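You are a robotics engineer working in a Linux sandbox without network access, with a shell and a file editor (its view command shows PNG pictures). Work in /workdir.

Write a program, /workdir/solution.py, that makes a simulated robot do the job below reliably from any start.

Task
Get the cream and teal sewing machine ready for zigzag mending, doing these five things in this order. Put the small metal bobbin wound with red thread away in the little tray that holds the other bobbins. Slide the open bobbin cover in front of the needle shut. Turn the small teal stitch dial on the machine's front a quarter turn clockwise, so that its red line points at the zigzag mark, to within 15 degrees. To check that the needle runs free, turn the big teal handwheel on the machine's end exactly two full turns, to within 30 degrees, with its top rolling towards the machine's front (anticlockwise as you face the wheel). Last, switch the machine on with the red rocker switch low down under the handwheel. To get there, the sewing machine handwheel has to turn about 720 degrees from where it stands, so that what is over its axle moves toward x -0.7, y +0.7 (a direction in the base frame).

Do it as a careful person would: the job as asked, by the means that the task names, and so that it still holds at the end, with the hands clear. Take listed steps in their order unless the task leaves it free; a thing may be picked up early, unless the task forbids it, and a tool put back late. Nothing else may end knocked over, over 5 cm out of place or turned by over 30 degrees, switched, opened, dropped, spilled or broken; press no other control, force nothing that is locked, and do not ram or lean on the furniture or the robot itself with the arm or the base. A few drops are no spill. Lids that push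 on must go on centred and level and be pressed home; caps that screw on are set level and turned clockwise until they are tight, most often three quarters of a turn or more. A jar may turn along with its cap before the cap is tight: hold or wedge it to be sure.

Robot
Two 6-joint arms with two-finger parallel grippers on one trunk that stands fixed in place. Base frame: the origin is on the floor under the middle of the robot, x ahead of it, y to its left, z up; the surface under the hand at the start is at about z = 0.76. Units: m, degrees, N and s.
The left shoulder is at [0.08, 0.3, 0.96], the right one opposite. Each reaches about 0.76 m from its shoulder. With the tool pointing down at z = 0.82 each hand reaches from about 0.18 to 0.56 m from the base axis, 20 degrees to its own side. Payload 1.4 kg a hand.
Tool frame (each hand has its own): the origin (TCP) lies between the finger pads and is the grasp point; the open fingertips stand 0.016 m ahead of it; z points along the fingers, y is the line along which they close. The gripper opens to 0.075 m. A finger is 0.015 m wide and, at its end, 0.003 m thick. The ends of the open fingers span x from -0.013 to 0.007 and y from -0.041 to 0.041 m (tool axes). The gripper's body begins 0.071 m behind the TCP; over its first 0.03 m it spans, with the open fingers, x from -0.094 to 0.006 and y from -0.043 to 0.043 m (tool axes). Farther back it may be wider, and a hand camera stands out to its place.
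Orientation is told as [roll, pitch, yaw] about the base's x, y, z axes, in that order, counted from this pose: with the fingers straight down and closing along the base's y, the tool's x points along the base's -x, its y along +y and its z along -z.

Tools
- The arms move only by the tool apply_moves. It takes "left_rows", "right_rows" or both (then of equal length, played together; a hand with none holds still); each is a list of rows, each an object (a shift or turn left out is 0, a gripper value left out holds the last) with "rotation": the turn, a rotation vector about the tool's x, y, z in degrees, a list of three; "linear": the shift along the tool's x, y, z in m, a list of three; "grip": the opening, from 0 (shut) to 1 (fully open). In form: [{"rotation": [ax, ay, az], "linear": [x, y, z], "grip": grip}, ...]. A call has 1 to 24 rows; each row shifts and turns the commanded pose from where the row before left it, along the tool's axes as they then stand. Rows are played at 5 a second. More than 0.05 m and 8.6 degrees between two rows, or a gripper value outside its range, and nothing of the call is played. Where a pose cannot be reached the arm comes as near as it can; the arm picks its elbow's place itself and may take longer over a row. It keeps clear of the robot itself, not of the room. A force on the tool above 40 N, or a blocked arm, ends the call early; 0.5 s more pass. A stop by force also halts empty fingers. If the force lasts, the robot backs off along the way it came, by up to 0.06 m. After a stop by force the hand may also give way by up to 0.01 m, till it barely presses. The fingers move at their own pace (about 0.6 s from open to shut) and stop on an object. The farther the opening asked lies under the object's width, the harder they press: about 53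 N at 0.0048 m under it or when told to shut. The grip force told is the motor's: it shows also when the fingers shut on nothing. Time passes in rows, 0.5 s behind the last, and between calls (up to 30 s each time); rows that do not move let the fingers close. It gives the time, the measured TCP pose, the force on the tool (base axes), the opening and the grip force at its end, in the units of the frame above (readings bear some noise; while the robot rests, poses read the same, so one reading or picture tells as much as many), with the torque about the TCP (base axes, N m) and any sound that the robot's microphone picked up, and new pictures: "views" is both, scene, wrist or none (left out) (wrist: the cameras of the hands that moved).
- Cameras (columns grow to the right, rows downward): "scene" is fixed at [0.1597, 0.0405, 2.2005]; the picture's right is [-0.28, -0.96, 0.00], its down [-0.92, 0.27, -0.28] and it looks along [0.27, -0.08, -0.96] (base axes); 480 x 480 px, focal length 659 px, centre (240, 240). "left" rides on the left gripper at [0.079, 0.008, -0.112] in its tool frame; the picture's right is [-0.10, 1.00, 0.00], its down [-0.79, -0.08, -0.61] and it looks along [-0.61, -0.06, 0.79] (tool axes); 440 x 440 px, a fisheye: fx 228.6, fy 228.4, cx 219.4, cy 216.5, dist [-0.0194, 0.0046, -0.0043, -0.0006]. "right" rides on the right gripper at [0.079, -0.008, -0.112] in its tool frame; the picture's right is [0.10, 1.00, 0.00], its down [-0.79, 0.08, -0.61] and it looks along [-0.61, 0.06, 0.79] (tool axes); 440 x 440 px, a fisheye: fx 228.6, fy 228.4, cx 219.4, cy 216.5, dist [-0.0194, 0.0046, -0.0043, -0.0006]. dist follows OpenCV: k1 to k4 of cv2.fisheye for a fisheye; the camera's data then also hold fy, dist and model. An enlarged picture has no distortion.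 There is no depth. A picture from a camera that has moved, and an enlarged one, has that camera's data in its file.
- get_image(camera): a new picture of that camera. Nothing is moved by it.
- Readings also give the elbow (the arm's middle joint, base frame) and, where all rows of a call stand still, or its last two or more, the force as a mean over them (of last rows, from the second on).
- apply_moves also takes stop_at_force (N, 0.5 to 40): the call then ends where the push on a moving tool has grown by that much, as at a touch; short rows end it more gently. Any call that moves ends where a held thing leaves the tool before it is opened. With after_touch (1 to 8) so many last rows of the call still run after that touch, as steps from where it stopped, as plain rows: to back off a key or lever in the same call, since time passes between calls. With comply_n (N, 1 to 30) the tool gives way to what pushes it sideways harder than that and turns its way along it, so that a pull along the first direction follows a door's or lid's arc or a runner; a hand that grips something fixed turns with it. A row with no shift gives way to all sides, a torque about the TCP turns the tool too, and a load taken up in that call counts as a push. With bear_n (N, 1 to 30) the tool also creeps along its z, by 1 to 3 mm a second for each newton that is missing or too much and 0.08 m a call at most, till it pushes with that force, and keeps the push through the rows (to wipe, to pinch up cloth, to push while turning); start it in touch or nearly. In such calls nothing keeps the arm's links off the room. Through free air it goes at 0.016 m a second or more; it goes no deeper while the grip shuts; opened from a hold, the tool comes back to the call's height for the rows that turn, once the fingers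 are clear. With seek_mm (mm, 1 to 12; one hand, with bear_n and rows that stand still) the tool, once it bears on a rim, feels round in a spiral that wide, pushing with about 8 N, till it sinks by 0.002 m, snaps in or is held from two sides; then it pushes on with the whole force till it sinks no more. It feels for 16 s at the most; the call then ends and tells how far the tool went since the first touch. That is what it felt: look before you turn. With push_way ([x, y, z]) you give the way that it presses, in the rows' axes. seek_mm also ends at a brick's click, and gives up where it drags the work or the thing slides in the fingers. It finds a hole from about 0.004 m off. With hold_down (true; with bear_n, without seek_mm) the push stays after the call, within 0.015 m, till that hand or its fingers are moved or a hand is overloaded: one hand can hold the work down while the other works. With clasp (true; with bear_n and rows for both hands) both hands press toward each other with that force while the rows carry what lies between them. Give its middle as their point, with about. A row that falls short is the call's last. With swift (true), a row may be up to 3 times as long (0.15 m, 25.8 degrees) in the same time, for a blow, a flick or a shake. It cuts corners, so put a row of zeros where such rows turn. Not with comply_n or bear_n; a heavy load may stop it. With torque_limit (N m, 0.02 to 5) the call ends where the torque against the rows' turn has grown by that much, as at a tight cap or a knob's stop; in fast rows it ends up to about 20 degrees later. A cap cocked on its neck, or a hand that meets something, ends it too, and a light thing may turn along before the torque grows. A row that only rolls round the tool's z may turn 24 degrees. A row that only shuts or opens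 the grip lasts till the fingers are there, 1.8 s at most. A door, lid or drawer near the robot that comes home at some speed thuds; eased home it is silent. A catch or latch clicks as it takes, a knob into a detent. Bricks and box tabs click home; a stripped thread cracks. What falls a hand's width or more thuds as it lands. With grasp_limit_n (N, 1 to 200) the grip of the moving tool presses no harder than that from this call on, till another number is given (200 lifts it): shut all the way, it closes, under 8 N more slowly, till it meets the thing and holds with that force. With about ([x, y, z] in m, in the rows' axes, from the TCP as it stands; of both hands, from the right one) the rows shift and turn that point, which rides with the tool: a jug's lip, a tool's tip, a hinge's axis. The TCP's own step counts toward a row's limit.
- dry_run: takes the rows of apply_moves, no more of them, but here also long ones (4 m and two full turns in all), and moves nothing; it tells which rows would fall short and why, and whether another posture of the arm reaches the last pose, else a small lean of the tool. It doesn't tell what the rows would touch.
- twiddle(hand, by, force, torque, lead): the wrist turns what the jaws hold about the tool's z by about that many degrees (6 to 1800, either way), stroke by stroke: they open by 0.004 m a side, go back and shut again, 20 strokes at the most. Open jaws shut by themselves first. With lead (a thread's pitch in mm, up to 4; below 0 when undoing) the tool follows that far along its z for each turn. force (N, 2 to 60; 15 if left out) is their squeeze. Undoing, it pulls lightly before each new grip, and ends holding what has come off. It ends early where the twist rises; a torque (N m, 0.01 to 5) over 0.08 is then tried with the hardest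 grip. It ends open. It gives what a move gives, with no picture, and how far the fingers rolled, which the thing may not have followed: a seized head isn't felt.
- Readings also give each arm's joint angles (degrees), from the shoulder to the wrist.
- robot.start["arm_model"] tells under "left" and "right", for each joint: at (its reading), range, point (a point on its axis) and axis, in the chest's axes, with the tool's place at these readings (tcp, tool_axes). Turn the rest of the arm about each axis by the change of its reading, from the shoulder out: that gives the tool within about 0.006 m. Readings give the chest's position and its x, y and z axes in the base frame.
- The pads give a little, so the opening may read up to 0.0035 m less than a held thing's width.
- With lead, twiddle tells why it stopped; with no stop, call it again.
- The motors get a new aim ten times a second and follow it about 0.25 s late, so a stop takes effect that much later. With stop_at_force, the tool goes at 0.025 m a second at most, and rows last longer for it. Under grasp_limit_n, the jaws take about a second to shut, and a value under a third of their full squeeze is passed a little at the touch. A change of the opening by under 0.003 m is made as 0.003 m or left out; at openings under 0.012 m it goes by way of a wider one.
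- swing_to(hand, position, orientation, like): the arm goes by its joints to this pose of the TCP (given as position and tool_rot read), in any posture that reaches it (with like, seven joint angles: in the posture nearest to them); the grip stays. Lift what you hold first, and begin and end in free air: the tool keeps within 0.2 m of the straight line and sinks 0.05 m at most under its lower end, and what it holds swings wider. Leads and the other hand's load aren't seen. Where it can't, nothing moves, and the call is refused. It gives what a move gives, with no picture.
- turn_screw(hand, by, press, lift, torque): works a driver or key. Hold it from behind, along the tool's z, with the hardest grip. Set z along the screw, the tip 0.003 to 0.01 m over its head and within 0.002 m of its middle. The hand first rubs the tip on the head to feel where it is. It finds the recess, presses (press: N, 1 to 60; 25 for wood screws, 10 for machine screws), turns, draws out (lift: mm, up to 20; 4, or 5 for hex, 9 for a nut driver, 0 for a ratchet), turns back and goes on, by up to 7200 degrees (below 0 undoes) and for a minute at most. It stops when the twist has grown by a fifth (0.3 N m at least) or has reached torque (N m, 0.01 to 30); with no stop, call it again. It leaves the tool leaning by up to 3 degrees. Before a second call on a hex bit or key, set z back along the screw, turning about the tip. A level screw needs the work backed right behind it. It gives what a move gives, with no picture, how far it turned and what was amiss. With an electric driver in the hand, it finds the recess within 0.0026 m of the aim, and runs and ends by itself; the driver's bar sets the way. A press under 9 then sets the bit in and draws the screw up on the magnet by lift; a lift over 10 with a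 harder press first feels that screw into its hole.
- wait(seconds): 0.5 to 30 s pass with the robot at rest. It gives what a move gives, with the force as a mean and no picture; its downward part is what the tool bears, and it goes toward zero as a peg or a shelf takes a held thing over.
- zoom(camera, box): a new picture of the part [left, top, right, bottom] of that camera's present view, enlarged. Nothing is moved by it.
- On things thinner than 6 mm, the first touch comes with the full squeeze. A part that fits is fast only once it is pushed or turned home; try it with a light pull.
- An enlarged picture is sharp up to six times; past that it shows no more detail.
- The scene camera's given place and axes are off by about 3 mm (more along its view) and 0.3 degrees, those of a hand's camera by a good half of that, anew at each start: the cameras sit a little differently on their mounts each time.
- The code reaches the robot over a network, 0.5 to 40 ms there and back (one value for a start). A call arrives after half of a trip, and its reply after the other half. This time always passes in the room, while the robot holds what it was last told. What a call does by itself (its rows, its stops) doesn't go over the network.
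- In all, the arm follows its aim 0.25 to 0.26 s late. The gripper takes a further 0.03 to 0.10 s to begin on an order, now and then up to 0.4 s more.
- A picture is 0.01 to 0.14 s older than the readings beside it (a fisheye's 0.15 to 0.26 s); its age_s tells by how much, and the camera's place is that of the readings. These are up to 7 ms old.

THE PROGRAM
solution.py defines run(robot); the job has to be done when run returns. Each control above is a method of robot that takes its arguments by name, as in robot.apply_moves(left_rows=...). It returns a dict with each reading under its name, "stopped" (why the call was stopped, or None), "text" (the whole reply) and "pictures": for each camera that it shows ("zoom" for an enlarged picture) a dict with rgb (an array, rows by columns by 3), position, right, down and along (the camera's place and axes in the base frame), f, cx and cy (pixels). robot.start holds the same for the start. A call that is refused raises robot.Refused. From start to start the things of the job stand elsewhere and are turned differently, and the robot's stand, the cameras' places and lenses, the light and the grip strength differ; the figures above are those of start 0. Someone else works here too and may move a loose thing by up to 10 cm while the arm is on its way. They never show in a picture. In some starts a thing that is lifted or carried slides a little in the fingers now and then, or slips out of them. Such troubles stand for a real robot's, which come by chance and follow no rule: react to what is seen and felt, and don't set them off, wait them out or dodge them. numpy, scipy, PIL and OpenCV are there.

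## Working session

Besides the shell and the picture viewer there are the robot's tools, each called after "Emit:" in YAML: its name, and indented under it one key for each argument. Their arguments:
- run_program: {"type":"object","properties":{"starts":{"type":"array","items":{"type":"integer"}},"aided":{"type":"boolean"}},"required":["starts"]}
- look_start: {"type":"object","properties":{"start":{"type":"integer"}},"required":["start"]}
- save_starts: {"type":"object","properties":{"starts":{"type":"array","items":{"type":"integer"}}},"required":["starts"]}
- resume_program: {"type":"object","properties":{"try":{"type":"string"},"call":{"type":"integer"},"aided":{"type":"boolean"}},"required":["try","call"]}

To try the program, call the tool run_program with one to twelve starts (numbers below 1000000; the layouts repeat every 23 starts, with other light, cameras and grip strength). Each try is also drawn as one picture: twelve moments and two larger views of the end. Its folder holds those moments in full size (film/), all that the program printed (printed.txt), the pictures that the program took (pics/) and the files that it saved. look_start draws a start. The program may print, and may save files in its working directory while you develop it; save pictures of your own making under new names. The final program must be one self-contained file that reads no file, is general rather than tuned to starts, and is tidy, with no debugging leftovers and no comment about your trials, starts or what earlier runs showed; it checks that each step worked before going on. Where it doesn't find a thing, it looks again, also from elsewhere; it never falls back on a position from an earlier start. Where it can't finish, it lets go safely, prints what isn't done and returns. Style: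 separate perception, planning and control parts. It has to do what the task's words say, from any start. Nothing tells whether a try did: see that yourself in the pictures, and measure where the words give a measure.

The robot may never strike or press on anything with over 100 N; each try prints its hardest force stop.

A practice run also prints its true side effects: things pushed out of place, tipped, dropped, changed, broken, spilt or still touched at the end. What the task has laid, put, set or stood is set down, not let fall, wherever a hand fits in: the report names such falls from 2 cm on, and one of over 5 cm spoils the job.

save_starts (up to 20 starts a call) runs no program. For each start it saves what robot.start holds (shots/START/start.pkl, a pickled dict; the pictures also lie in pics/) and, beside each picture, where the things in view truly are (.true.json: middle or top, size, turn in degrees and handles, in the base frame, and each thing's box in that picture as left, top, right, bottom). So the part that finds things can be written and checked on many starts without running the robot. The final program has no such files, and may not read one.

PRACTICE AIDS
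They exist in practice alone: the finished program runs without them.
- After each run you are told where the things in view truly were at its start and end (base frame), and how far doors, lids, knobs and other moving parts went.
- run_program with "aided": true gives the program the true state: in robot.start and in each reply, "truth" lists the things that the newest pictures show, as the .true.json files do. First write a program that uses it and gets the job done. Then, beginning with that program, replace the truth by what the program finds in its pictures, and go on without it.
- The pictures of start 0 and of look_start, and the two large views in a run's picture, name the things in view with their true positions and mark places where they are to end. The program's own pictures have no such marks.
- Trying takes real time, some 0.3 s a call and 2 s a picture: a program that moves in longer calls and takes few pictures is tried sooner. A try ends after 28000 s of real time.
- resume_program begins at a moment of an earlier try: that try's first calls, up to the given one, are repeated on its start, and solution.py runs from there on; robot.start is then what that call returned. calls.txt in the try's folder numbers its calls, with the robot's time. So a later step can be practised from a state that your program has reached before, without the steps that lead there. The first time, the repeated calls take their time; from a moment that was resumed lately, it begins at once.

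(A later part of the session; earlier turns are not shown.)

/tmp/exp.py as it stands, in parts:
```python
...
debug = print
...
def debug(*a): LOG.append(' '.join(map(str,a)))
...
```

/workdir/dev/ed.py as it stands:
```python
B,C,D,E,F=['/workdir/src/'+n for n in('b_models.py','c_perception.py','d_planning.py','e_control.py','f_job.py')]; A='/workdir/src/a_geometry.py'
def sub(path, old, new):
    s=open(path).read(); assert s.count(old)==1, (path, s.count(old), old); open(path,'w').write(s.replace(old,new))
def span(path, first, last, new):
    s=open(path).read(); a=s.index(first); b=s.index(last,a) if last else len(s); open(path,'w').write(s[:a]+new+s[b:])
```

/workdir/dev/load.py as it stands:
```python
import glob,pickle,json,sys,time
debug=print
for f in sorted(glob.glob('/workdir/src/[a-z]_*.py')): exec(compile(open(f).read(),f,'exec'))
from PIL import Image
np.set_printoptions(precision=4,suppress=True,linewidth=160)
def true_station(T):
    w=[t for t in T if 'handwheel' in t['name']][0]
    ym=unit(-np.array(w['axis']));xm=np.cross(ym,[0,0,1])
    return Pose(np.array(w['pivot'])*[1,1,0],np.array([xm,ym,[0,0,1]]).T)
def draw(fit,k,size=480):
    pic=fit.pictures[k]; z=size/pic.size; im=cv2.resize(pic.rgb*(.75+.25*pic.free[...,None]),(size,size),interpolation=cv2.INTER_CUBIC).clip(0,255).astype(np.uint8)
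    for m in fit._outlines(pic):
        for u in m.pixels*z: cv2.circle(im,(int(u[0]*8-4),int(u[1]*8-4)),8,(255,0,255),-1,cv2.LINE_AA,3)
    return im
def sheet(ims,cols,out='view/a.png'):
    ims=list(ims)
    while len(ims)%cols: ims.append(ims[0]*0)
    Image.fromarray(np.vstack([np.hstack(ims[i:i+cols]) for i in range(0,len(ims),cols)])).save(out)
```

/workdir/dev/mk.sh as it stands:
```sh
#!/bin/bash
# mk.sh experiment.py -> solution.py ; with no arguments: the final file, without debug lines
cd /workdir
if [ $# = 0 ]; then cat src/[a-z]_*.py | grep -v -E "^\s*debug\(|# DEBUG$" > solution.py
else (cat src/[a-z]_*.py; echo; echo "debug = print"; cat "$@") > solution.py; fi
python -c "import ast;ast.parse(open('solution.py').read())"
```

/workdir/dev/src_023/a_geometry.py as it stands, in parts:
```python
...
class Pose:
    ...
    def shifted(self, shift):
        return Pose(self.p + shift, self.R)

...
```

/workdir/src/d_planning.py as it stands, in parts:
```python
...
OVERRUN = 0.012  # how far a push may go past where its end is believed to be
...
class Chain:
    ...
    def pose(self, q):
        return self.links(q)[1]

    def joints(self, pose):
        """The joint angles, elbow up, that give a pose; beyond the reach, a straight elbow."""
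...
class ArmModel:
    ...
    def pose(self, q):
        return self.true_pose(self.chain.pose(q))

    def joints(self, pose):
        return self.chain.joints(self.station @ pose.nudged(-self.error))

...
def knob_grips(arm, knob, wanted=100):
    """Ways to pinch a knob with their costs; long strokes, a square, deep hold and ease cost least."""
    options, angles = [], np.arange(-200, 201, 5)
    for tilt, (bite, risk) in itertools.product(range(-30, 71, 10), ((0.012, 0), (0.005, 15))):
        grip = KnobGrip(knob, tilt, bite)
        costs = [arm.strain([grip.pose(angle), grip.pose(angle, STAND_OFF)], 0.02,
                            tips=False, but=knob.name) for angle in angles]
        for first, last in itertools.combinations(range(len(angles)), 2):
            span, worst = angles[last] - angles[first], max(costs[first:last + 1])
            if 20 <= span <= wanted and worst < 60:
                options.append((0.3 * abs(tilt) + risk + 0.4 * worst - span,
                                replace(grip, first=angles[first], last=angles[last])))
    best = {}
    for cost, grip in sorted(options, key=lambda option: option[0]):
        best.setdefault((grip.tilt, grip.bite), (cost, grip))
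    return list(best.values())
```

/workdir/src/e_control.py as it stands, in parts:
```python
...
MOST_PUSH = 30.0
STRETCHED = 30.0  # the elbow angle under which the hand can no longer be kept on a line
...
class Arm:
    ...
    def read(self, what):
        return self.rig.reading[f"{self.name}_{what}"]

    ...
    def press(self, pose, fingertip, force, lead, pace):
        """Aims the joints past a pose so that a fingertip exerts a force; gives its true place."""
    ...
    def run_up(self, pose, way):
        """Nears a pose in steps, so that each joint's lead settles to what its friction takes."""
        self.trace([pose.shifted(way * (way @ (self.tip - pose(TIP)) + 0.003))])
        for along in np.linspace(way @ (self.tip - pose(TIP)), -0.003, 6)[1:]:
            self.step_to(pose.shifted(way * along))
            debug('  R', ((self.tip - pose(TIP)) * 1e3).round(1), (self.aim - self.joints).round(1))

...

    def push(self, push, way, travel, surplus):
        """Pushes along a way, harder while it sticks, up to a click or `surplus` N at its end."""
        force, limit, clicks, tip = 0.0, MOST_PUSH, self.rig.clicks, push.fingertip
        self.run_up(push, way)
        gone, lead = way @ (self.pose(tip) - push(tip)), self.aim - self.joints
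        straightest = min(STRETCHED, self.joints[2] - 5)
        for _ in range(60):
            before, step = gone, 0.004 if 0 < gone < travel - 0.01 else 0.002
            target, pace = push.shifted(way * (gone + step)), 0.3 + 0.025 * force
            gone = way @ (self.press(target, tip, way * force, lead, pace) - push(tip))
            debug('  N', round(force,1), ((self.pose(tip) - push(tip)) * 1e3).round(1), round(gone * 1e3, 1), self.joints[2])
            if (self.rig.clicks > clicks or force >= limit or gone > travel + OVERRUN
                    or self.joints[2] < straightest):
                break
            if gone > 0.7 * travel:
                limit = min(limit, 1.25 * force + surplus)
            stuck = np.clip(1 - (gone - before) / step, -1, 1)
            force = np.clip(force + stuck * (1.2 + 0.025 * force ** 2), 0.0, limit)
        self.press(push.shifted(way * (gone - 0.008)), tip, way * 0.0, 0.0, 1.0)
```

```bash
cd /workdir; for s in 870 19 42 26; do echo == $s; grep -E " N |cover|HEARD|done|poke|STOP" runs/032_start$s/log.txt | awk '{printf "%s | ", $0} /done/{print ""}' | sed 's/  */ /g' | cut -c1-2200; done
```

```text
== 870
 13 cover 41.4 (88, np.float64(0.9166666666666666)) | 13 poke 0.075 [62. 80. 80.] [-42.9 -11. 0. ] | 30 N 0.0 [-1.3 -0.5 1.6] -1.3 63.4 | 31 N 0.0 [1. 0.1 2.4] 1.0 62.4 | 32 N 0.0 [ 4.4 -0.1 2.4] 4.4 60.8 | 33 N 0.2 [7.8 0.2 2.2] 7.8 59.4 | 34 N 0.4 [11.4 -0.1 2.3] 11.3 57.6 | 35 N 0.5 [14.3 -0.1 2.3] 14.1 56.5 | 36 N 0.9 [18.2 -0.1 2.5] 17.9 54.6 | 37 N 0.9 [22.3 -0.2 2.4] 22.0 52.6 | 38 N 0.9 [25.9 0. 2.4] 25.6 50.6 | 39 N 1.0 [29.6 -0.2 2.4] 29.3 48.6 | 40 N 1.1 [32.6 0.1 2.6] 32.2 46.3 | 41 N 1.4 [34.1 -0. 2.6] 33.6 45.6 | 42 N 1.8 [34.8 -0.2 2.5] 34.2 45.2 | 43 N 2.8 [35.9 -0.5 2.5] 35.0 44.8 | 44 N 3.6 [37.3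 -0.7 2.7] 36.1 44.1 | 45 N 4.3 [39.4 -1.1 3.1] 37.9 42.6 | 46 N 4.4 [40.7 -0.8 3. ] 39.2 41.6 | 47 N 5.0 [41.8 -0.9 2.4] 40.1 40.8 | 48 N 5.3 [42. -1.2 2.9] 40.2 40.8 | 55 cover 4.4 (93, np.float64(0.96875)) | 55 Trying to slide the bobbin cover shut: the cover isn't quite shut. | 59 cover 4.4 (93, np.float64(0.9789473684210527)) | 59 poke 0.075 [62. 80. 80.] [ -5.9 -11. 0. ] | 82 N 0.0 [-1.1 -0.8 -1.2] -1.1 44.0 | 83 N 0.2 [ 1.1 -1.4 0.3] 1.0 42.9 | 84 N 0.1 [ 3.2 -0.2 0.4] 3.2 40.9 | 85 N 0.0 [ 3.7 -0.2 0.2] 3.7 40.5 | 86 N 0.9 [ 5.5 -0.5 0.1] 5.2 39.3 | 87 N 1.2 [ 7.5 -0.8 0.2] 7.1 37.5 | 88 N 1.3 [ 8.4 -0.1 0.1] 8.0 36.4 | 89 N 2.0 [ 9.9 -0.4 0. ] 9.2 35.3 | 90 N 2.5 [11.3 -0.3 -0.1] 10.5 33.8 | 91 N 3.0 [11.9 -0.2 -0.2] 10.9 33.2 | 92 N 4.1 [12.5 -0.4 0. ] 11.1 33.0 | 93 N 5.5 [13.4 -0.3 0.1] 11.5 31.7 | 94 N 7.1 [14.2 -0.4 0.3] 11.9 31.0 | 95 N 8.0 [14.6 -0.6 0.3] 12.0 30.6 | 102 cover 0.0 (80, np.float64(0.8333333333333334)) | 102 done slide the bobbin cover shut 161.3 | 
== 19
 12 cover 41.5 (92, np.float64(0.9583333333333334)) | 12 poke 0.075 [62. 80. 80.] [-43.1 -11. 0. ] | 29 N 0.0 [ 0. -0. -0.8] 0.0 61.4 | 30 N 0.1 [ 1.4 0. -1.2] 1.4 60.9 | 31 N 0.9 [ 3.2 -0.3 -1.1] 2.9 60.2 | 32 N 1.6 [ 6.2 -0.5 -0.7] 5.6 59.1 | 33 N 2.1 [ 7.7 -0.8 -0.9] 7.0 58.4 | 34 N 2.9 [10.3 -1.2 -0.6] 9.3 57.5 | 35 N 3.5 [12.9 -1.5 -0.6] 11.7 56.3 | 36 N 4.1 [15.2 -1.4 -0.7] 13.8 55.2 | 37 N 4.9 [18.3 -1.8 -0.5] 16.6 53.8 | 38 N 5.4 [21.9 -2. -0.1] 20.0 52.1 | 39 N 5.7 [26.8 -2.9 -0. ] 24.8 49.7 | 40 N 5.3 [31.3 -2.4 0.2] 29.5 46.9 | 41 N 5.0 [35.1 -2.3 -0.1] 33.4 44.3 | 42 N 5.0 [36.3 -2.2 -0.1] 34.6 43.5 | 43 N 5.8 [38.1 -2.5 -0.1] 36.1 42.3 | 44 N 6.2 [41.7 -2.9 0.4] 39.5 40.0 | 45 N 4.7 [43.4 -2. -0.2] 41.8 38.1 | 46 N 4.5 [45.1 -1.8 0. ] 43.6 36.6 | 47 N 4.6 [46.6 -1.7 -0.1] 45.0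 35.1 | 48 N 5.1 [48.5 -1.1 -0.4] 46.7 32.7 | 49 HEARD 49 thud | 49 N 5.4 [50.1 -1. -0.5] 48.3 30.7 | 50 N 5.8 [52.9 -0.8 -0.8] 50.9 26.8 | 57 cover 0.0 (87, np.float64(0.90625)) | 57 done slide the bobbin cover shut 101.0 | 
== 42
 12 cover 42.1 (92, np.float64(0.9583333333333334)) | 12 poke 0.075 [74. 74. 91.] [-43.6 -11. 1.6] | 29 N 0.0 [-1. 0.3 -0.2] -1.0 62.2 | 30 N 0.0 [ 0.2 -0.1 -0. ] 0.2 61.8 | 31 N 0.4 [ 3.2 -0.3 -0.2] 3.0 60.4 | 32 N 0.8 [ 7. -0.4 -0.4] 6.7 58.9 | 33 N 0.9 [10.8 -0.5 -0.4] 10.4 57.2 | 34 N 1.0 [13.2 -0.4 -0.2] 12.9 55.9 | 35 N 1.4 [16. -0.5 -0.3] 15.5 54.6 | 36 N 1.9 [19.5 -0.8 -0.2] 18.9 53.0 | 37 N 2.1 [22.6 -0.7 0.4] 21.9 51.3 | 38 N 2.4 [26.2 -0.6 0. ] 25.3 49.4 | 39 N 2.6 [28.7 -0.7 0. ] 27.8 47.9 | 40 N 3.1 [32. -1.1 0.1] 30.9 46.2 | 41 N 3.4 [35.4 -1.9 0.2] 34.2 44.2 | 42 N 3.7 [37.6 -2.1 0.3] 36.3 42.9 | 43 N 3.6 [39.3 -2. 0.2] 38.1 41.6 | 44 N 3.8 [41.9 -2.3 0.3] 40.6 39.7 | 45 N 3.4 [44.6 -2.1 0.6] 43.4 37.3 | 46 N 2.8 [46.3 -1.5 0.3] 45.4 35.4 | 47 N 2.8 [48.4 -0.9 -0.1] 47.5 32.7 | 48 N 2.7 [49.7 -0. -0.5] 48.8 30.6 | 49 N 3.2 [51. -0. -0.7] 49.9 28.4 | 56 cover 0.0 (83, np.float64(0.8645833333333334)) | 56 done slide the bobbin cover shut 100.7 | 
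== 26
 13 cover 41.0 (91, np.float64(0.9578947368421052)) | 13 poke 0.0 [68. 88. 74.] [-42.6 0. 0. ] | 31 N 0.0 [-2.6 0.3 -1.2] -2.6 71.1 | 32 N 0.4 [-1.7 0.5 -1.5] -1.8 70.8 | 33 N 1.0 [ 0. 0.2 -1.5] -0.3 70.4 | 34 N 1.4 [ 1.2 0.1 -1.3] 0.8 69.9 | 35 N 1.9 [ 5.2 -0.2 -1. ] 4.6 68.5 | 36 N 2.0 [ 9.3 -0.5 -1.1] 8.7 66.9 | 37 N 2.0 [12.6 -0. -1. ] 11.9 65.5 | 38 N 2.2 [16.6 -0.3 -0.9] 15.9 64.0 | 39 N 2.2 [19.5 -0.3 -0.9] 18.8 62.8 | 40 N 2.6 [23.6 -0.5 -0.8] 22.8 61.0 | 41 N 2.6 [27. -0.7 -0.7] 26.2 59.5 | 42 N 2.8 [30.3 -0.7 -0.7] 29.4 58.0 | 43 N 3.1 [33.1 -1. -0.4] 32.1 56.9 | 44 N 3.5 [34.7 -0.8 -0.5] 33.6 56.0 | 45 N 3.9 [36.7 -1.1 -0.1] 35.4 55.3 | 46 N 4.0 [37.9 -1.5 -0.5] 36.6 54.5 | 47 N 4.7 [39.6 -1.6 -0. ] 38.1 53.8 | 48 N 5.2 [41. -2. 0.1] 39.4 53.2 | 49 N 5.8 [42. -2.8 0.3] 40.2 53.0 | 50 N 7.0 [43.3 -3.2 0.4] 41.1 52.6 | 51 N 7.5 [43.5 -3.5 0.1] 41.1 52.5 | 58 cover -0.5 (69, np.float64(0.8117647058823529)) | 58 done slide the bobbin cover shut 96.4 | 
```

```bash
cd /workdir; cat > /tmp/e.py <<'E'
exec(open('/workdir/dev/ed.py').read())
span(E,'    def push(self, push',None,'''    def push(self, push, way, travel, surplus):
        """Pushes along a way, harder while it sticks, up to a click or `surplus` N at its end."""
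        force, sliding_force, clicks, tip = 0.0, 0.0, self.rig.clicks, push.fingertip
        self.run_up(push, way)
        gone, lead = way @ (self.pose(tip) - push(tip)), self.aim - self.joints
        straightest = min(STRETCHED, self.joints[2] - 5)
        for _ in range(60):
            before, step = gone, 0.004 if 0 < gone < travel - 0.01 else 0.002
            target, pace = push.shifted(way * (gone + step)), 0.3 + 0.025 * force
            gone = way @ (self.press(target, tip, way * force, lead, pace) - push(tip))
            debug('  N', round(force,1), ((self.pose(tip) - push(tip)) * 1e3).round(1), round(gone * 1e3, 1), self.joints[2])
            stuck, limit = np.clip(1 - (gone - before) / step, -1, 1), MOST_PUSH
            if stuck < 0.5:
                sliding_force = force
            if gone > 0.7 * travel:
                limit = min(limit, 1.25 * sliding_force + surplus)
            if (self.rig.clicks > clicks or force >= limit or gone > travel + OVERRUN
                    or self.joints[2] < straightest):
                break
            force = np.clip(force + stuck * (1.2 + 0.025 * force ** 2), 0.0, limit)
        self.press(push.shifted(way * (gone - 0.008)), tip, way * 0.0, 0.0, 1.0)
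''')
sub(D,'"""Ways to pinch a knob with their costs; long strokes, a square, deep hold and ease cost least."""','"""Ways to pinch a knob with their costs; long strokes and a square, deep hold cost least."""')
E
python /tmp/e.py; python dev/t_reach.py wheel; cat dev/x7.py; grep -h -E "Trying|right [0-9.-]+ |left [0-9.-]+ " runs/02[345]_start{220,685,407,1171}/printed.txt 2>/dev/null
```

```text
(0.77, -0.05, 0) 0.01 0s [(-21, 0.012, 70, -110, -60), (-19, 0.012, -30, 75, 115), (-14, 0.012, 60, -105, -65), (-12, 0.005, 70, -115, -60)]
(0.77, -0.05, 0) 0 0s [(-12, 0.012, 70, -110, -65), (-3, 0.005, 70, -110, -65), (-3, 0.012, -30, 80, 105), (0, 0.012, 60, -100, -70)]
(0.77, -0.05, 0) -0.012 0s [(3, 0.012, 70, -100, -75), (9, 0.005, 70, -105, -70), (27, 0.005, 60, -95, -75)]
(0.77, -0.05, 0) -0.018 0s [(13, 0.012, 70, -95, -75), (18, 0.005, 70, -100, -75)]
(0.77, -0.05, 0) -0.024 0s [(27, 0.005, 70, -100, -75)]
(0.77, -0.05, 0) -0.03 0s []
(0.72, 0, 0) 0.01 0s [(-59, 0.012, -30, 55, 135), (-57, 0.012, -20, 60, 130), (-49, 0.012, 60, -125, -50), (-46, 0.005, -30, 55, 135)]
(0.72, 0, 0) 0 0s [(-51, 0.012, -30, 60, 130), (-46, 0.012, -20, 65, 125), (-41, 0.012, 60, -120, -55), (-40, 0.012, 70, -120, -55)]
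(0.72, 0, 0) -0.012 0s [(-40, 0.012, -30, 65, 125), (-31, 0.012, 70, -115, -55), (-31, 0.012, 60, -115, -60), (-27, 0.012, -20, 70, 115)]
(0.72, 0, 0) -0.018 0s [(-32, 0.012, -30, 65, 120), (-27, 0.012, 70, -115, -60), (-25, 0.012, 60, -110, -60), (-21, 0.005, -30, 65, 120)]
(0.72, 0, 0) -0.024 0s [(-25, 0.012, -30, 70, 115), (-21, 0.012, 70, -110, -60), (-19, 0.012, 60, -110, -65), (-14, 0.005, -30, 70, 120)]
(0.72, 0, 0) -0.03 0s [(-17, 0.012, -30, 75, 115), (-17, 0.012, 70, -110, -65), (-11, 0.012, 60, -105, -65), (-6, 0.005, -30, 75, 115)]
(0.72, -0.1, 0) 0.01 0s [(-60, 0.012, -30, 50, 135), (-60, 0.012, -20, 55, 130), (-55, 0.012, 50, -125, -50), (-49, 0.012, 60, -130, -55)]
(0.72, -0.1, 0) 0 0s [(-59, 0.012, -30, 55, 130), (-52, 0.012, -20, 60, 125), (-50, 0.012, 60, -125, -50), (-47, 0.012, 50, -120, -50)]
(0.72, -0.1, 0) -0.012 0s [(-52, 0.012, -30, 60, 130), (-45, 0.012, 60, -120, -50), (-43, 0.012, 70, -125, -55), (-41, 0.012, -20, 65, 120)]
(0.72, -0.1, 0) -0.018 0s [(-48, 0.012, -30, 60, 125), (-44, 0.012, 70, -125, -50), (-42, 0.012, 60, -120, -55), (-34, 0.012, -20, 70, 120)]
(0.72, -0.1, 0) -0.024 0s [(-42, 0.012, -30, 65, 125), (-40, 0.012, 70, -120, -55), (-36, 0.012, 60, -120, -55), (-30, 0.005, -30, 60, 125)]
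(0.72, -0.1, 0) -0.03 0s [(-37, 0.012, -30, 65, 120), (-37, 0.012, 70, -120, -55), (-32, 0.012, 60, -115, -60), (-25, 0.005, 70, -120, -55)]
(0.67, 0.05, 0) 0.01 0s [(-78, 0.012, -20, 40, 135), (-78, 0.012, -30, 40, 140), (-77, 0.012, -10, 35, 125), (-74, 0.012, 40, -135, -40)]
(0.67, 0.05, 0) 0 0s [(-73, 0.012, -20, 45, 135), (-72, 0.012, -30, 45, 135), (-67, 0.012, -10, 45, 125), (-64, 0.012, 40, -130, -45)]
(0.67, 0.05, 0) -0.012 0s [(-67, 0.012, -20, 50, 130), (-66, 0.012, -30, 50, 135), (-58, 0.012, -10, 50, 125), (-56, 0.012, 50, -125, -45)]
(0.67, 0.05, 0) -0.018 0s [(-63, 0.012, -30, 50, 135), (-62, 0.012, -20, 50, 135), (-52, 0.012, -10, 55, 125), (-52, 0.012, 50, -125, -50)]
(0.67, 0.05, 0) -0.024 0s [(-58, 0.012, -30, 55, 130), (-58, 0.012, -20, 55, 130), (-47, 0.012, 60, -125, -50), (-47, 0.012, 50, -120, -50)]
(0.67, 0.05, 0) -0.03 0s [(-54, 0.012, -30, 55, 130), (-52, 0.012, -20, 60, 125), (-42, 0.012, 60, -120, -50), (-41, 0.005, -30, 55, 130)]

def _tinit(self,*a):
    import traceback
    Exception.__init__(self,*a); debug('RAISED',a[0][:30],'>'.join(f.name for f in traceback.extract_stack()[-8:-1]))
Trouble.__init__=_tinit
def run(robot):
    rig=Rig(robot); station=find_machine(rig)
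    for arm in rig.arms: arm.model.station=station
    carry_out(TurnKnob(rig,"wheel",WHEEL,720,12,False)); carry_out(SwitchOn(rig))
    for arm in rig.arms: arm.park()
Trying to turn the handwheel twice round: the right arm doesn't reach that far.
Trying to wheel: the right arm doesn't reach that far.
Trying to turn the handwheel twice round: the right arm doesn't reach that far.
Trying to switch the machine on: the display stays dark.
Trying to wheel: the right arm doesn't reach that far.
Trying to turn the handwheel twice round: the right arm doesn't reach that far.
Trying to turn the handwheel twice round: the fingers catch on the wheel.
```

```bash
cd /workdir; cat > dev/x12.py <<'E'

_kg=knob_grips
def knob_grips(arm,knob): return [o for o in _kg(arm,knob) if o[1].bite<0.01]
E
dev/mk.sh dev/x12.py dev/x7.py dev/x_rec.py
```

```text
(no output)
```

Emit:
run_program:
  starts: [685,32]
  aided: true

```text
start 685: the program ran to its end; ended at 645 s after 433 calls; force stops 0; side effects: none; picture: runs/033_start685/film.png
truly, at the start (base frame, m): bobbin middle [0.524, 0.19, 0.766], turned 132.0 degrees; bobbin tray top [0.52, 0.32, 0.763], turned 180.0 degrees; sewing machine bobbin cover middle [0.643, 0.29, 0.837], slid to 0.042 (shut 0.0, open 0.042); sewing machine stitch dial middle [0.69, 0.007, 0.96], turned to 0.0 degrees (shut 0.0, open 180.0); sewing machine handwheel middle [0.77, -0.062, 1.0], turned to -0.0 degrees (shut 0.0, open 360.0); sewing machine power switch middle [0.75, -0.054, 0.805], turned to -7.0 degrees (shut -7.0, open 7.0); bobbin middle [0.469, 0.3, 0.77], turned 90.0 degrees; bobbin middle [0.469, 0.34, 0.77], turned 90.0 degrees; bobbin middle [0.503, 0.34, 0.77], turned 90.0 degrees; thread spool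 middle [0.512, -0.22, 0.786], turned -180.0 degrees; bobbin tray middle [0.52, 0.32, 0.766], turned 180.0 degrees; bobbin middle [0.537, 0.3, 0.77], turned 90.0 degrees; bobbin middle [0.537, 0.34, 0.77], turned 90.0 degrees; bobbin middle [0.571, 0.3, 0.77], turned 90.0 degrees; thread spool middle [0.532, -0.17, 0.786], turned -180.0 degrees; bobbin middle [0.571, 0.34, 0.77], turned 90.0 degrees
truly, at the end (base frame, m): bobbin middle [0.524, 0.19, 0.766], turned 132.0 degrees; bobbin tray top [0.52, 0.32, 0.763], turned 180.0 degrees; sewing machine bobbin cover middle [0.643, 0.29, 0.837], slid to 0.042 (shut 0.0, open 0.042); sewing machine stitch dial middle [0.69, 0.007, 0.96], turned to 0.0 degrees (shut 0.0, open 180.0); sewing machine handwheel middle [0.77, -0.062, 1.0], turned to 721.9 degrees (shut 0.0, open 360.0); sewing machine power switch middle [0.75, -0.054, 0.805], turned to 7.0 degrees (shut -7.0, open 7.0); bobbin middle [0.469, 0.34, 0.77], turned 90.0 degrees; bobbin middle [0.469, 0.3, 0.77], turned 90.0 degrees; bobbin middle [0.503, 0.34, 0.77], turned 90.0 degrees; bobbin tray middle [0.52, 0.32, 0.766], turned 180.0 degrees; bobbin middle [0.537, 0.34, 0.77], turned 90.0 degrees; thread spool middle [0.512, -0.22, 0.786], turned -180.0 degrees; bobbin middle [0.537, 0.3, 0.77], turned 90.0 degrees; bobbin middle [0.571, 0.34, 0.77], turned 90.0 degrees; bobbin middle [0.571, 0.3, 0.77], turned 90.0 degrees; thread spool middle [0.532, -0.17, 0.786], turned -180.0 degrees
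truly, parts that move: sewing machine bobbin cover slides from 0 (shut) to 42 (open) mm: 42 at the start, 42 to 42 on the way, 42 at the end; sewing machine stitch dial turns from 0 (shut) to 180 (open) degrees: 0 at the start, 0 to 0 on the way, 0 at the end; sewing machine handwheel turns from 0 (shut) to 360 (open) degrees: -0 at the start, -0 to 721.9 on the way, 721.9 at the end; sewing machine power switch turns from -7 (shut) to 7 (open) degrees: -7 at the start, -7 to 7 on the way, 7 at the end; sewing machine speed slider slides from 0 (shut) to 50 (open) mm: 0 at the start, 0 to 0 on the way, 0 at the end; sewing desk right top drawer slides from 0 (shut) to 343 (open) mm: 0 at the start, 0 to 0 on the way, 0 at the end; sewing machine start button slides from 0 (shut) to 2 (open) mm: -0 at the start, -0 to -0 on the way, -0 at the end; sewing machine needle bar slides from 0 (shut) to 11 (open) mm: 0.7 at the start, 0.7 to 0.7 on the way, 0.7 at the end

start 32: the program ran to its end; ended at 952 s after 622 calls; force stops 4, the hardest at 40 N; side effects: none; picture: runs/033_start32/film.png
truly, at the start (base frame, m): bobbin middle [0.544, 0.181, 0.766], turned -101.0 degrees; bobbin tray top [0.52, 0.32, 0.763], turned 180.0 degrees; sewing machine bobbin cover middle [0.643, 0.29, 0.837], slid to 0.042 (shut 0.0, open 0.042); sewing machine stitch dial middle [0.69, 0.007, 0.96], turned to 0.0 degrees (shut 0.0, open 180.0); sewing machine handwheel middle [0.77, -0.062, 1.0], turned to -0.0 degrees (shut 0.0, open 360.0); sewing machine power switch middle [0.75, -0.054, 0.805], turned to -7.0 degrees (shut -7.0, open 7.0); bobbin middle [0.469, 0.3, 0.77], turned 90.0 degrees; bobbin middle [0.469, 0.34, 0.77], turned 90.0 degrees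; bobbin middle [0.503, 0.34, 0.77], turned 90.0 degrees; thread spool middle [0.512, -0.22, 0.786], turned -180.0 degrees; bobbin tray middle [0.52, 0.32, 0.766], turned 180.0 degrees; bobbin middle [0.537, 0.3, 0.77], turned 90.0 degrees; bobbin middle [0.537, 0.34, 0.77], turned 90.0 degrees; bobbin middle [0.571, 0.3, 0.77], turned 90.0 degrees; thread spool middle [0.532, -0.17, 0.786], turned -180.0 degrees; bobbin middle [0.571, 0.34, 0.77], turned 90.0 degrees
truly, at the end (base frame, m): bobbin middle [0.544, 0.181, 0.766], turned -101.0 degrees; bobbin tray top [0.52, 0.32, 0.763], turned 180.0 degrees; sewing machine bobbin cover middle [0.645, 0.282, 0.837], slid to 0.042 (shut 0.0, open 0.042); sewing machine stitch dial middle [0.703, 0.001, 0.96], turned to 0.0 degrees (shut 0.0, open 180.0); sewing machine handwheel middle [0.786, -0.064, 1.0], turned to 406.2 degrees (shut 0.0, open 360.0); sewing machine power switch middle [0.766, -0.058, 0.805], turned to -6.9 degrees (shut -7.0, open 7.0); bobbin middle [0.469, 0.34, 0.77], turned 90.0 degrees; bobbin middle [0.469, 0.3, 0.77], turned 90.0 degrees; bobbin middle [0.503, 0.34, 0.77], turned 90.0 degrees; bobbin tray middle [0.52, 0.32, 0.766], turned 180.0 degrees; thread spool middle [0.512, -0.22, 0.786], turned -180.0 degrees; bobbin middle [0.537, 0.34, 0.77], turned 90.0 degrees; bobbin middle [0.537, 0.3, 0.77], turned 90.0 degrees; bobbin middle [0.571, 0.34, 0.77], turned 90.0 degrees; bobbin middle [0.571, 0.3, 0.77], turned 90.0 degrees; thread spool middle [0.532, -0.17, 0.786], turned -180.0 degrees
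truly, parts that move: sewing machine bobbin cover slides from 0 (shut) to 42 (open) mm: 42 at the start, 42 to 42 on the way, 42 at the end; sewing machine stitch dial turns from 0 (shut) to 180 (open) degrees: 0 at the start, 0 to 0 on the way, 0 at the end; sewing machine handwheel turns from 0 (shut) to 360 (open) degrees: -0 at the start, -1.5 to 406.2 on the way, 406.2 at the end; sewing machine power switch turns from -7 (shut) to 7 (open) degrees: -7 at the start, -7 to -0.4 on the way, -6.9 at the end; sewing machine speed slider slides from 0 (shut) to 50 (open) mm: 0 at the start, 0 to 0 on the way, 0 at the end; sewing desk right top drawer slides from 0 (shut) to 343 (open) mm: 0 at the start, 0 to 0 on the way, 0 at the end; sewing machine start button slides from 0 (shut) to 2 (open) mm: -0 at the start, -0 to -0 on the way, -0 at the end; sewing machine needle bar slides from 0 (shut) to 11 (open) mm: 0.4 at the start, 0.4 to 0.4 on the way, 0.4 at the end
 now the measured one
Trying to wheel: stopped in row 3 (right hand): the force on the tool passed its limit at 40 N (the readings are from after the stop); the commanded pose is now the measured one.
Trying to wheel: lost sight of the wheel.
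Trying to wheel: lost sight of the wheel.
Trying to wheel: the right arm doesn't reach that far.
Trying to wheel: the right arm doesn't reach that far.
Trying to wheel: lost sight of the wheel.
Trying to wheel: lost sight of the wheel.
Trying to switch the machine on: the right arm doesn't reach that far.
STOP 374 stopped in row 6 (right hand): the arm was blocked (hand on something outside); the commanded pose is now the measured one
Trying to switch the machine on: stopped in row 6 (right hand): the arm was blocked (hand on something outside); the commanded pose is now the measured one.
Trying to switch the machine on: can't line up with the switch.
STOP 470 stopped in row 6 (right hand): the arm was blocked (hand on something outside); the commanded pose is now the measured one
Trying to switch the machine on: stopped in row 6 (right hand): the arm was blocked (hand on something outside); the commanded pose is now the measured one.
STOP 508 stopped in row 7 (right hand): the force on the tool passed its limit at 40 N (the readings are from after the stop); the commanded pose is now the measured one
Trying to switch the machine on: stopped in row 7 (right hand): the force on the tool passed its limit at 40 N (the readings are from after the stop); the commanded pose is now the measured one.
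STOP 541 stopped in row 9 (right hand): the force on the tool passed its limit at 40 N (the readings are from after the stop); the commanded pose is now the measured one
Trying to switch the machine on: stopped in row 9 (right hand): the force on the tool passed its limit at 40 N (the readings are from after the stop); the commanded pose is now the measured one.
STOP 581 stopped in row 5 (right hand): the arm was blocked (hand on something outside); the commanded pose is now the measured one
Trying to switch the machine on: stopped in row 5 (right hand): the arm was blocked (hand on something outside); the commanded pose is now the measured one.
STOP 619 stopped in row 4 (right hand): the arm was blocked (hand on something outside); the commanded pose is now the measured one
Trying to switch the machine on: stopped in row 4 (right hand): the arm was blocked (hand on something outside); the commanded pose is now the measured one.
```

```bash
cd /workdir; grep -v -E "  R |  V " runs/033_start32/log.txt | cut -c1-150 | head -120
```

```text
   2 right 0.005 70 -110 -65
   8 count 0.0 0.0 15.2
   8 right 0.005 70 -115 -65
  22   S [-1.5  0.7  2.8]
  26  hold 0.0711 [-0.3 -1.1  1.3] [-0.5 -0.3  2. ]
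  44   S [ 0.2 -0.   0.5]
  45  hold 0.0712 [ 0.2 -0.   0.5] [0.5 0.2 2. ]
  63   S [-0.1  0.8  0.5]
  64  hold 0.0712 [-0.1  0.8  0.5] [1.  0.6 2.1]
  81   S [  5.1 -12.3   3. ]
  93   S [0.1 1.8 1. ]
  96  hold 0.0711 [-0.  -0.9 -0.3] [-0.1 -0.8  1.5]
 113   S [ 1.5 -1.6  0.1]
 118  hold 0.0717 [2.3 2.1 1.6] [ 0.9 -0.5  1.1]
 129 count 265.5 240.0 191.0
 129 right 0.005 70 -115 -65
 143   S [ 1.5 -0.   2.1]
 148  hold 0.0717 [-0.3  1.   1.3] [ 0.2 -0.2  1.5]
 165   S [-0.3  0.1  0.9]
 166  hold 0.0717 [-0.3  0.1  0.9] [0.6 0.  2.1]
 182 STOP 182 stopped in row 5 (right hand): the force on the tool passed its limit at 40 N (the readings are from after the stop); the commanded pose
 182 RAISED stopped in row 5 (right hand): turn>take_hold>slide_in>run_up>step_to>ease>play
 182 Trying to wheel: stopped in row 5 (right hand): the force on the tool passed its limit at 40 N (the readings are from after the stop); the comman
 183 right 0.005 70 -105 -70
 189 count 363.5 96.0 288.1
 189 right 0.005 70 -110 -70
 209   S [ 4.2 -6.1  2.1]
 214  hold 0.0711 [-0.6  0.2  6.4] [ 0.2 -0.7  0.6]
 228 STOP 228 stopped in row 3 (right hand): the force on the tool passed its limit at 40 N (the readings are from after the stop); the commanded pose
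 228 RAISED stopped in row 3 (right hand): turn>take_hold>line_up>glide>settle>ease>play
 228 Trying to wheel: stopped in row 3 (right hand): the force on the tool passed its limit at 40 N (the readings are from after the stop); the comman
 229 right 0.005 70 -100 -75
 235 count 405.0 40.0 361.6
 235 right 0.005 60 -100 -80
 241 RAISED lost sight of the wheel run>run>carry_out>do>turn>take_hold>line_up
 241 Trying to wheel: lost sight of the wheel.
 243 right 0.005 60 -100 -80
 248 count 405.0 0.0 391.0
 248 right 0.005 60 -100 -80
 254 RAISED lost sight of the wheel run>run>carry_out>do>turn>take_hold>line_up
 254 Trying to wheel: lost sight of the wheel.
 256 right 0.005 70 -110 -70
 261 count 404.9 0.0 420.7
 261 right 0.005 70 -110 -70
 274 RAISED the right arm doesn't reach th do>turn>take_hold>line_up>glide>trace>posture
 274 Trying to wheel: the right arm doesn't reach that far.
 276 right 0.005 70 -100 -80
 282 count 405.3 0.0 459.4
 282 right 0.005 70 -110 -70
 294 RAISED the right arm doesn't reach th do>turn>take_hold>line_up>glide>trace>posture
 294 Trying to wheel: the right arm doesn't reach that far.
 296 right 0.005 70 -100 -80
 302 count 405.4 0.0 496.9
 302 right 0.005 60 -100 -80
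 308 RAISED lost sight of the wheel run>run>carry_out>do>turn>take_hold>line_up
 308 Trying to wheel: lost sight of the wheel.
 310 right 0.005 60 -100 -80
 316 count 405.0 0.0 527.8
 316 right 0.005 60 -100 -80
 322 RAISED lost sight of the wheel run>run>carry_out>do>turn>take_hold>line_up
 322 Trying to wheel: lost sight of the wheel.
 324  poke 0.0 [-10. 115.  46.] [  90.2 -350.2  -12.1]
 333 RAISED the right arm doesn't reach th carry_out>do>poke>line_up>glide>trace>posture
 333 Trying to switch the machine on: the right arm doesn't reach that far.
 333 RAISED the right arm doesn't reach th <module>>run>run>carry_out>let_go>trace>posture
 342 display [0.0015 0.0028 0.0042] 1.0
 342  poke 0.0 [-20. 111.  33.] [  90.2 -349.1  -11.6]
 365   N 0.0 [-0.  -1.5 -0.4] -1.5 37.0
 366   N 0.5 [ 0.1 -0.1 -1.3] -0.5 35.8
 367   N 1.0 [ 0.8  0.5 -1.4] -0.3 35.6
 368   N 2.2 [ 0.3  1.4 -3.6] -0.3 35.3
 369   N 3.5 [-1.1  2.5 -5.9] -0.2 35.7
 370   N 5.0 [-1.4  3.9 -6.3] 0.1 35.6
 371   N 6.5 [-1.8  5.2 -7.6] 0.2 35.3
 372   N 8.6 [-1.7  8.1 -6.8] 1.5 35.3
 373   N 9.7 [-2.4  9.2 -6.9] 1.7 35.3
 374 STOP 374 stopped in row 6 (right hand): the arm was blocked (hand on something outside); the commanded pose is now the measured one
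 374 HEARD 374 click
 374 RAISED stopped in row 6 (right hand): run>carry_out>do>poke>push>press>play
 374 Trying to switch the machine on: stopped in row 6 (right hand): the arm was blocked (hand on something outside); the commanded pose is now the me
 380 display [0.     0.0013 0.003 ] 1.0
 380  poke 0.0 [ 47. 100.  71.] [  90.2 -354.1  -15.5]
 416 RAISED can't line up with the switch <module>>run>run>carry_out>do>poke>line_up
 416 Trying to switch the machine on: can't line up with the switch.
 426 display [0.0017 0.0032 0.0051] 1.0
 426  poke 0.0 [ 47. 100.  71.] [  90.2 -354.1  -15.5]
 459   N 0.0 [0.2 1.  6.1] 1.0 52.1
 460   N 0.9 [0.2 2.7 6.4] 2.0 52.0
 461   N 1.5 [-0.1  4.3  6.5] 3.1 52.0
 462   N 2.1 [-0.9  7.   7. ] 5.5 52.0
 463   N 1.9 [-0.3  8.9  6.7] 7.6 51.8
 464   N 1.8 [-0.1  9.2  6.5] 7.9 51.3
 465   N 2.9 [-0.4 10.5  6.6] 8.4 51.2
 466   N 3.9 [-1.  11.   6.8] 8.1 51.2
 467   N 5.5 [-1.4 12.4  7.2] 8.3 51.1
 468   N 7.4 [-1.8 13.9  7.3] 8.4 51.1
 469   N 9.7 [-2.5 15.6  7.6] 8.4 51.1
 470 STOP 470 stopped in row 6 (right hand): the arm was blocked (hand on something outside); the commanded pose is now the measured one
 470 RAISED stopped in row 6 (right hand): run>carry_out>do>poke>push>press>play
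 470 Trying to switch the machine on: stopped in row 6 (right hand): the arm was blocked (hand on something outside); the commanded pose is now the me
 476 display [0.     0.0011 0.0031] 1.0
 476  poke 0.0 [  0. 119.  38.] [  90.2 -350.5  -12.3]
 506   N 0.0 [ 3.3 -0.7 15.9] -0.7 22.8
 507   N 0.0 [ 1.6  1.8 10.9] 1.8 23.1
 508 STOP 508 stopped in row 7 (right hand): the force on the tool passed its limit at 40 N (the readings are from after the stop); the commanded pose
 508 RAISED stopped in row 7 (right hand): run>carry_out>do>poke>push>press>play
 508 Trying to switch the machine on: stopped in row 7 (right hand): the force on the tool passed its limit at 40 N (the readings are from after the s
 514 display [0.     0.0003 0.0021] 1.0
 514  poke 0.0 [  0. 119.  38.] [  90.2 -350.5  -12.3]
 541 STOP 541 stopped in row 9 (right hand): the force on the tool passed its limit at 40 N (the readings are from after the stop); the commanded pose
 541 RAISED stopped in row 9 (right hand): run>carry_out>do>poke>push>press>play
 541 Trying to switch the machine on: stopped in row 9 (right hand): the force on the tool passed its limit at 40 N (the readings are from after the s
 547 display [0.     0.0001 0.0014] 1.0
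 547  poke 0.0 [ 47. 100.  71.] [  90.2 -354.1  -15.5]
 572   N 0.0 [-0.  -0.8  0.3] -0.8 53.1
 573   N 0.1 [0.1 1.9 0.1] 1.8 52.6
 574   N 0.0 [ 0.7  2.2 -0.5] 2.2 52.1
 575   N 1.0 [ 0.9  3.  -1.1] 2.3 52.0
 576   N 2.1 [ 0.4  4.5 -3.4] 2.9 51.9
 577   N 3.0 [-0.1  5.4 -5.5] 3.1 51.9
```

```bash
cd /workdir; grep -v -E "  R |  V " runs/033_start685/log.txt | cut -c1-150 | head -80
```

```text
   2 right 0.005 70 -110 -65
   8 count 0.0 0.0 15.4
   8 right 0.005 70 -105 -65
  22   S [-1.1 -2.4 -0.2]
  24  hold 0.0716 [-0.8  0.2 -0.3] [ 0.1  0.3 -1.6]
  41   S [ 1.9  1.9 -0.7]
  46  hold 0.0713 [0.  0.2 1.3] [-0.5  0.7 -1.7]
  63   S [ 0.4 -0.2  0.2]
  64  hold 0.0713 [ 0.4 -0.2  0.2] [-0.6  0.1 -1.4]
  83   S [-0.3 -1.2 -0.3]
  84  hold 0.0716 [-0.3 -1.2 -0.3] [ 0.2 -0.1 -0.6]
 101   S [-0.6 -0.8 -1.5]
 102  hold 0.0716 [-0.6 -0.8 -1.5] [-0.   0.   0.3]
 120   S [-0.7 -0.7 -2.5]
 123  hold 0.0709 [ 0.3  0.9 -0.1] [-0.5 -0.1 -1.6]
 134 count 248.2 240.0 198.8
 134 right 0.005 70 -105 -65
 149   S [ 1.4 -0.1 -0.1]
 150  hold 0.0713 [ 1.4 -0.1 -0.1] [-0.2  0.5 -1.7]
 168   S [-1.4 -0.1 -1. ]
 169  hold 0.0716 [-1.4 -0.1 -1. ] [ 0.1  0.1 -0.2]
 186   S [-0.4  0.5  0.2]
 187  hold 0.0716 [-0.4  0.5  0.2] [-0.3  0.3 -1.6]
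 205   S [1.2 0.2 0.1]
 206  hold 0.0713 [1.2 0.2 0.1] [-0.3  0.  -1.8]
 224   S [-1.8  0.2 -0.1]
 225  hold 0.0709 [-1.8  0.2 -0.1] [ 0.2  0.3 -0.6]
 243   S [-0.1  0.1  0.3]
 244  hold 0.0716 [-0.1  0.1  0.3] [-0.5  0.3 -1.6]
 255 count 490.1 240.0 376.2
 255 right 0.005 70 -105 -65
 270   S [-0.2 -3.3 -0. ]
 274  hold 0.0716 [-0.2  0.   1.5] [ 0.1 -0.3 -2. ]
 292   S [-2.1  1.2  1.3]
 294  hold 0.0713 [ 0.9 -1.3  0.7] [-0.2 -0.2 -1.9]
 312   S [-0.4  0.3 -0.4]
 313  hold 0.0709 [-0.4  0.3 -0.4] [-0.2 -0.1 -0.5]
 331   S [-0.7  0.1 -0.3]
 332  hold 0.0713 [-0.7  0.1 -0.3] [-0.4  0.2 -1. ]
 350   S [ 1.9 -2.3 -0.6]
 354  hold 0.0716 [-0.1 -1.8  0.3] [-0.4  0.4 -1.3]
 365 count 688.1 195.4 537.0
 365 right 0.005 70 -105 -65
 380   S [ 2.1 -1.  -0.5]
 382  hold 0.0716 [ 0.4  1.  -0.6] [-0.1  0.6 -0.7]
 392 count 722.1 31.9 585.4
 392 done wheel 585.4
 392  poke 0.0 [-20. 111.  33.] [  90.2 -349.1  -11.6]
 413   N 0.0 [ 1.  -1.8 -0.1] -1.8 43.8
 414   N 0.0 [ 2.2 -1.6 -0.1] -1.6 43.1
 415   N 1.1 [ 1.7 -0.9 -1.8] -1.7 42.8
 416   N 2.3 [ 1.2  0.2 -2.2] -1.5 42.9
 417   N 3.5 [ 0.9  1.2 -3.2] -1.5 42.7
 418   N 5.0 [ 0.6  2.1 -3.6] -1.7 42.5
 419 HEARD 419 click
 419   N 6.9 [-0.5  5.4 -3.3] 0.2 42.8
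 431 display [0.3902 0.4819 0.536 ] 1.0
 431 done switch the machine on 639.1
```

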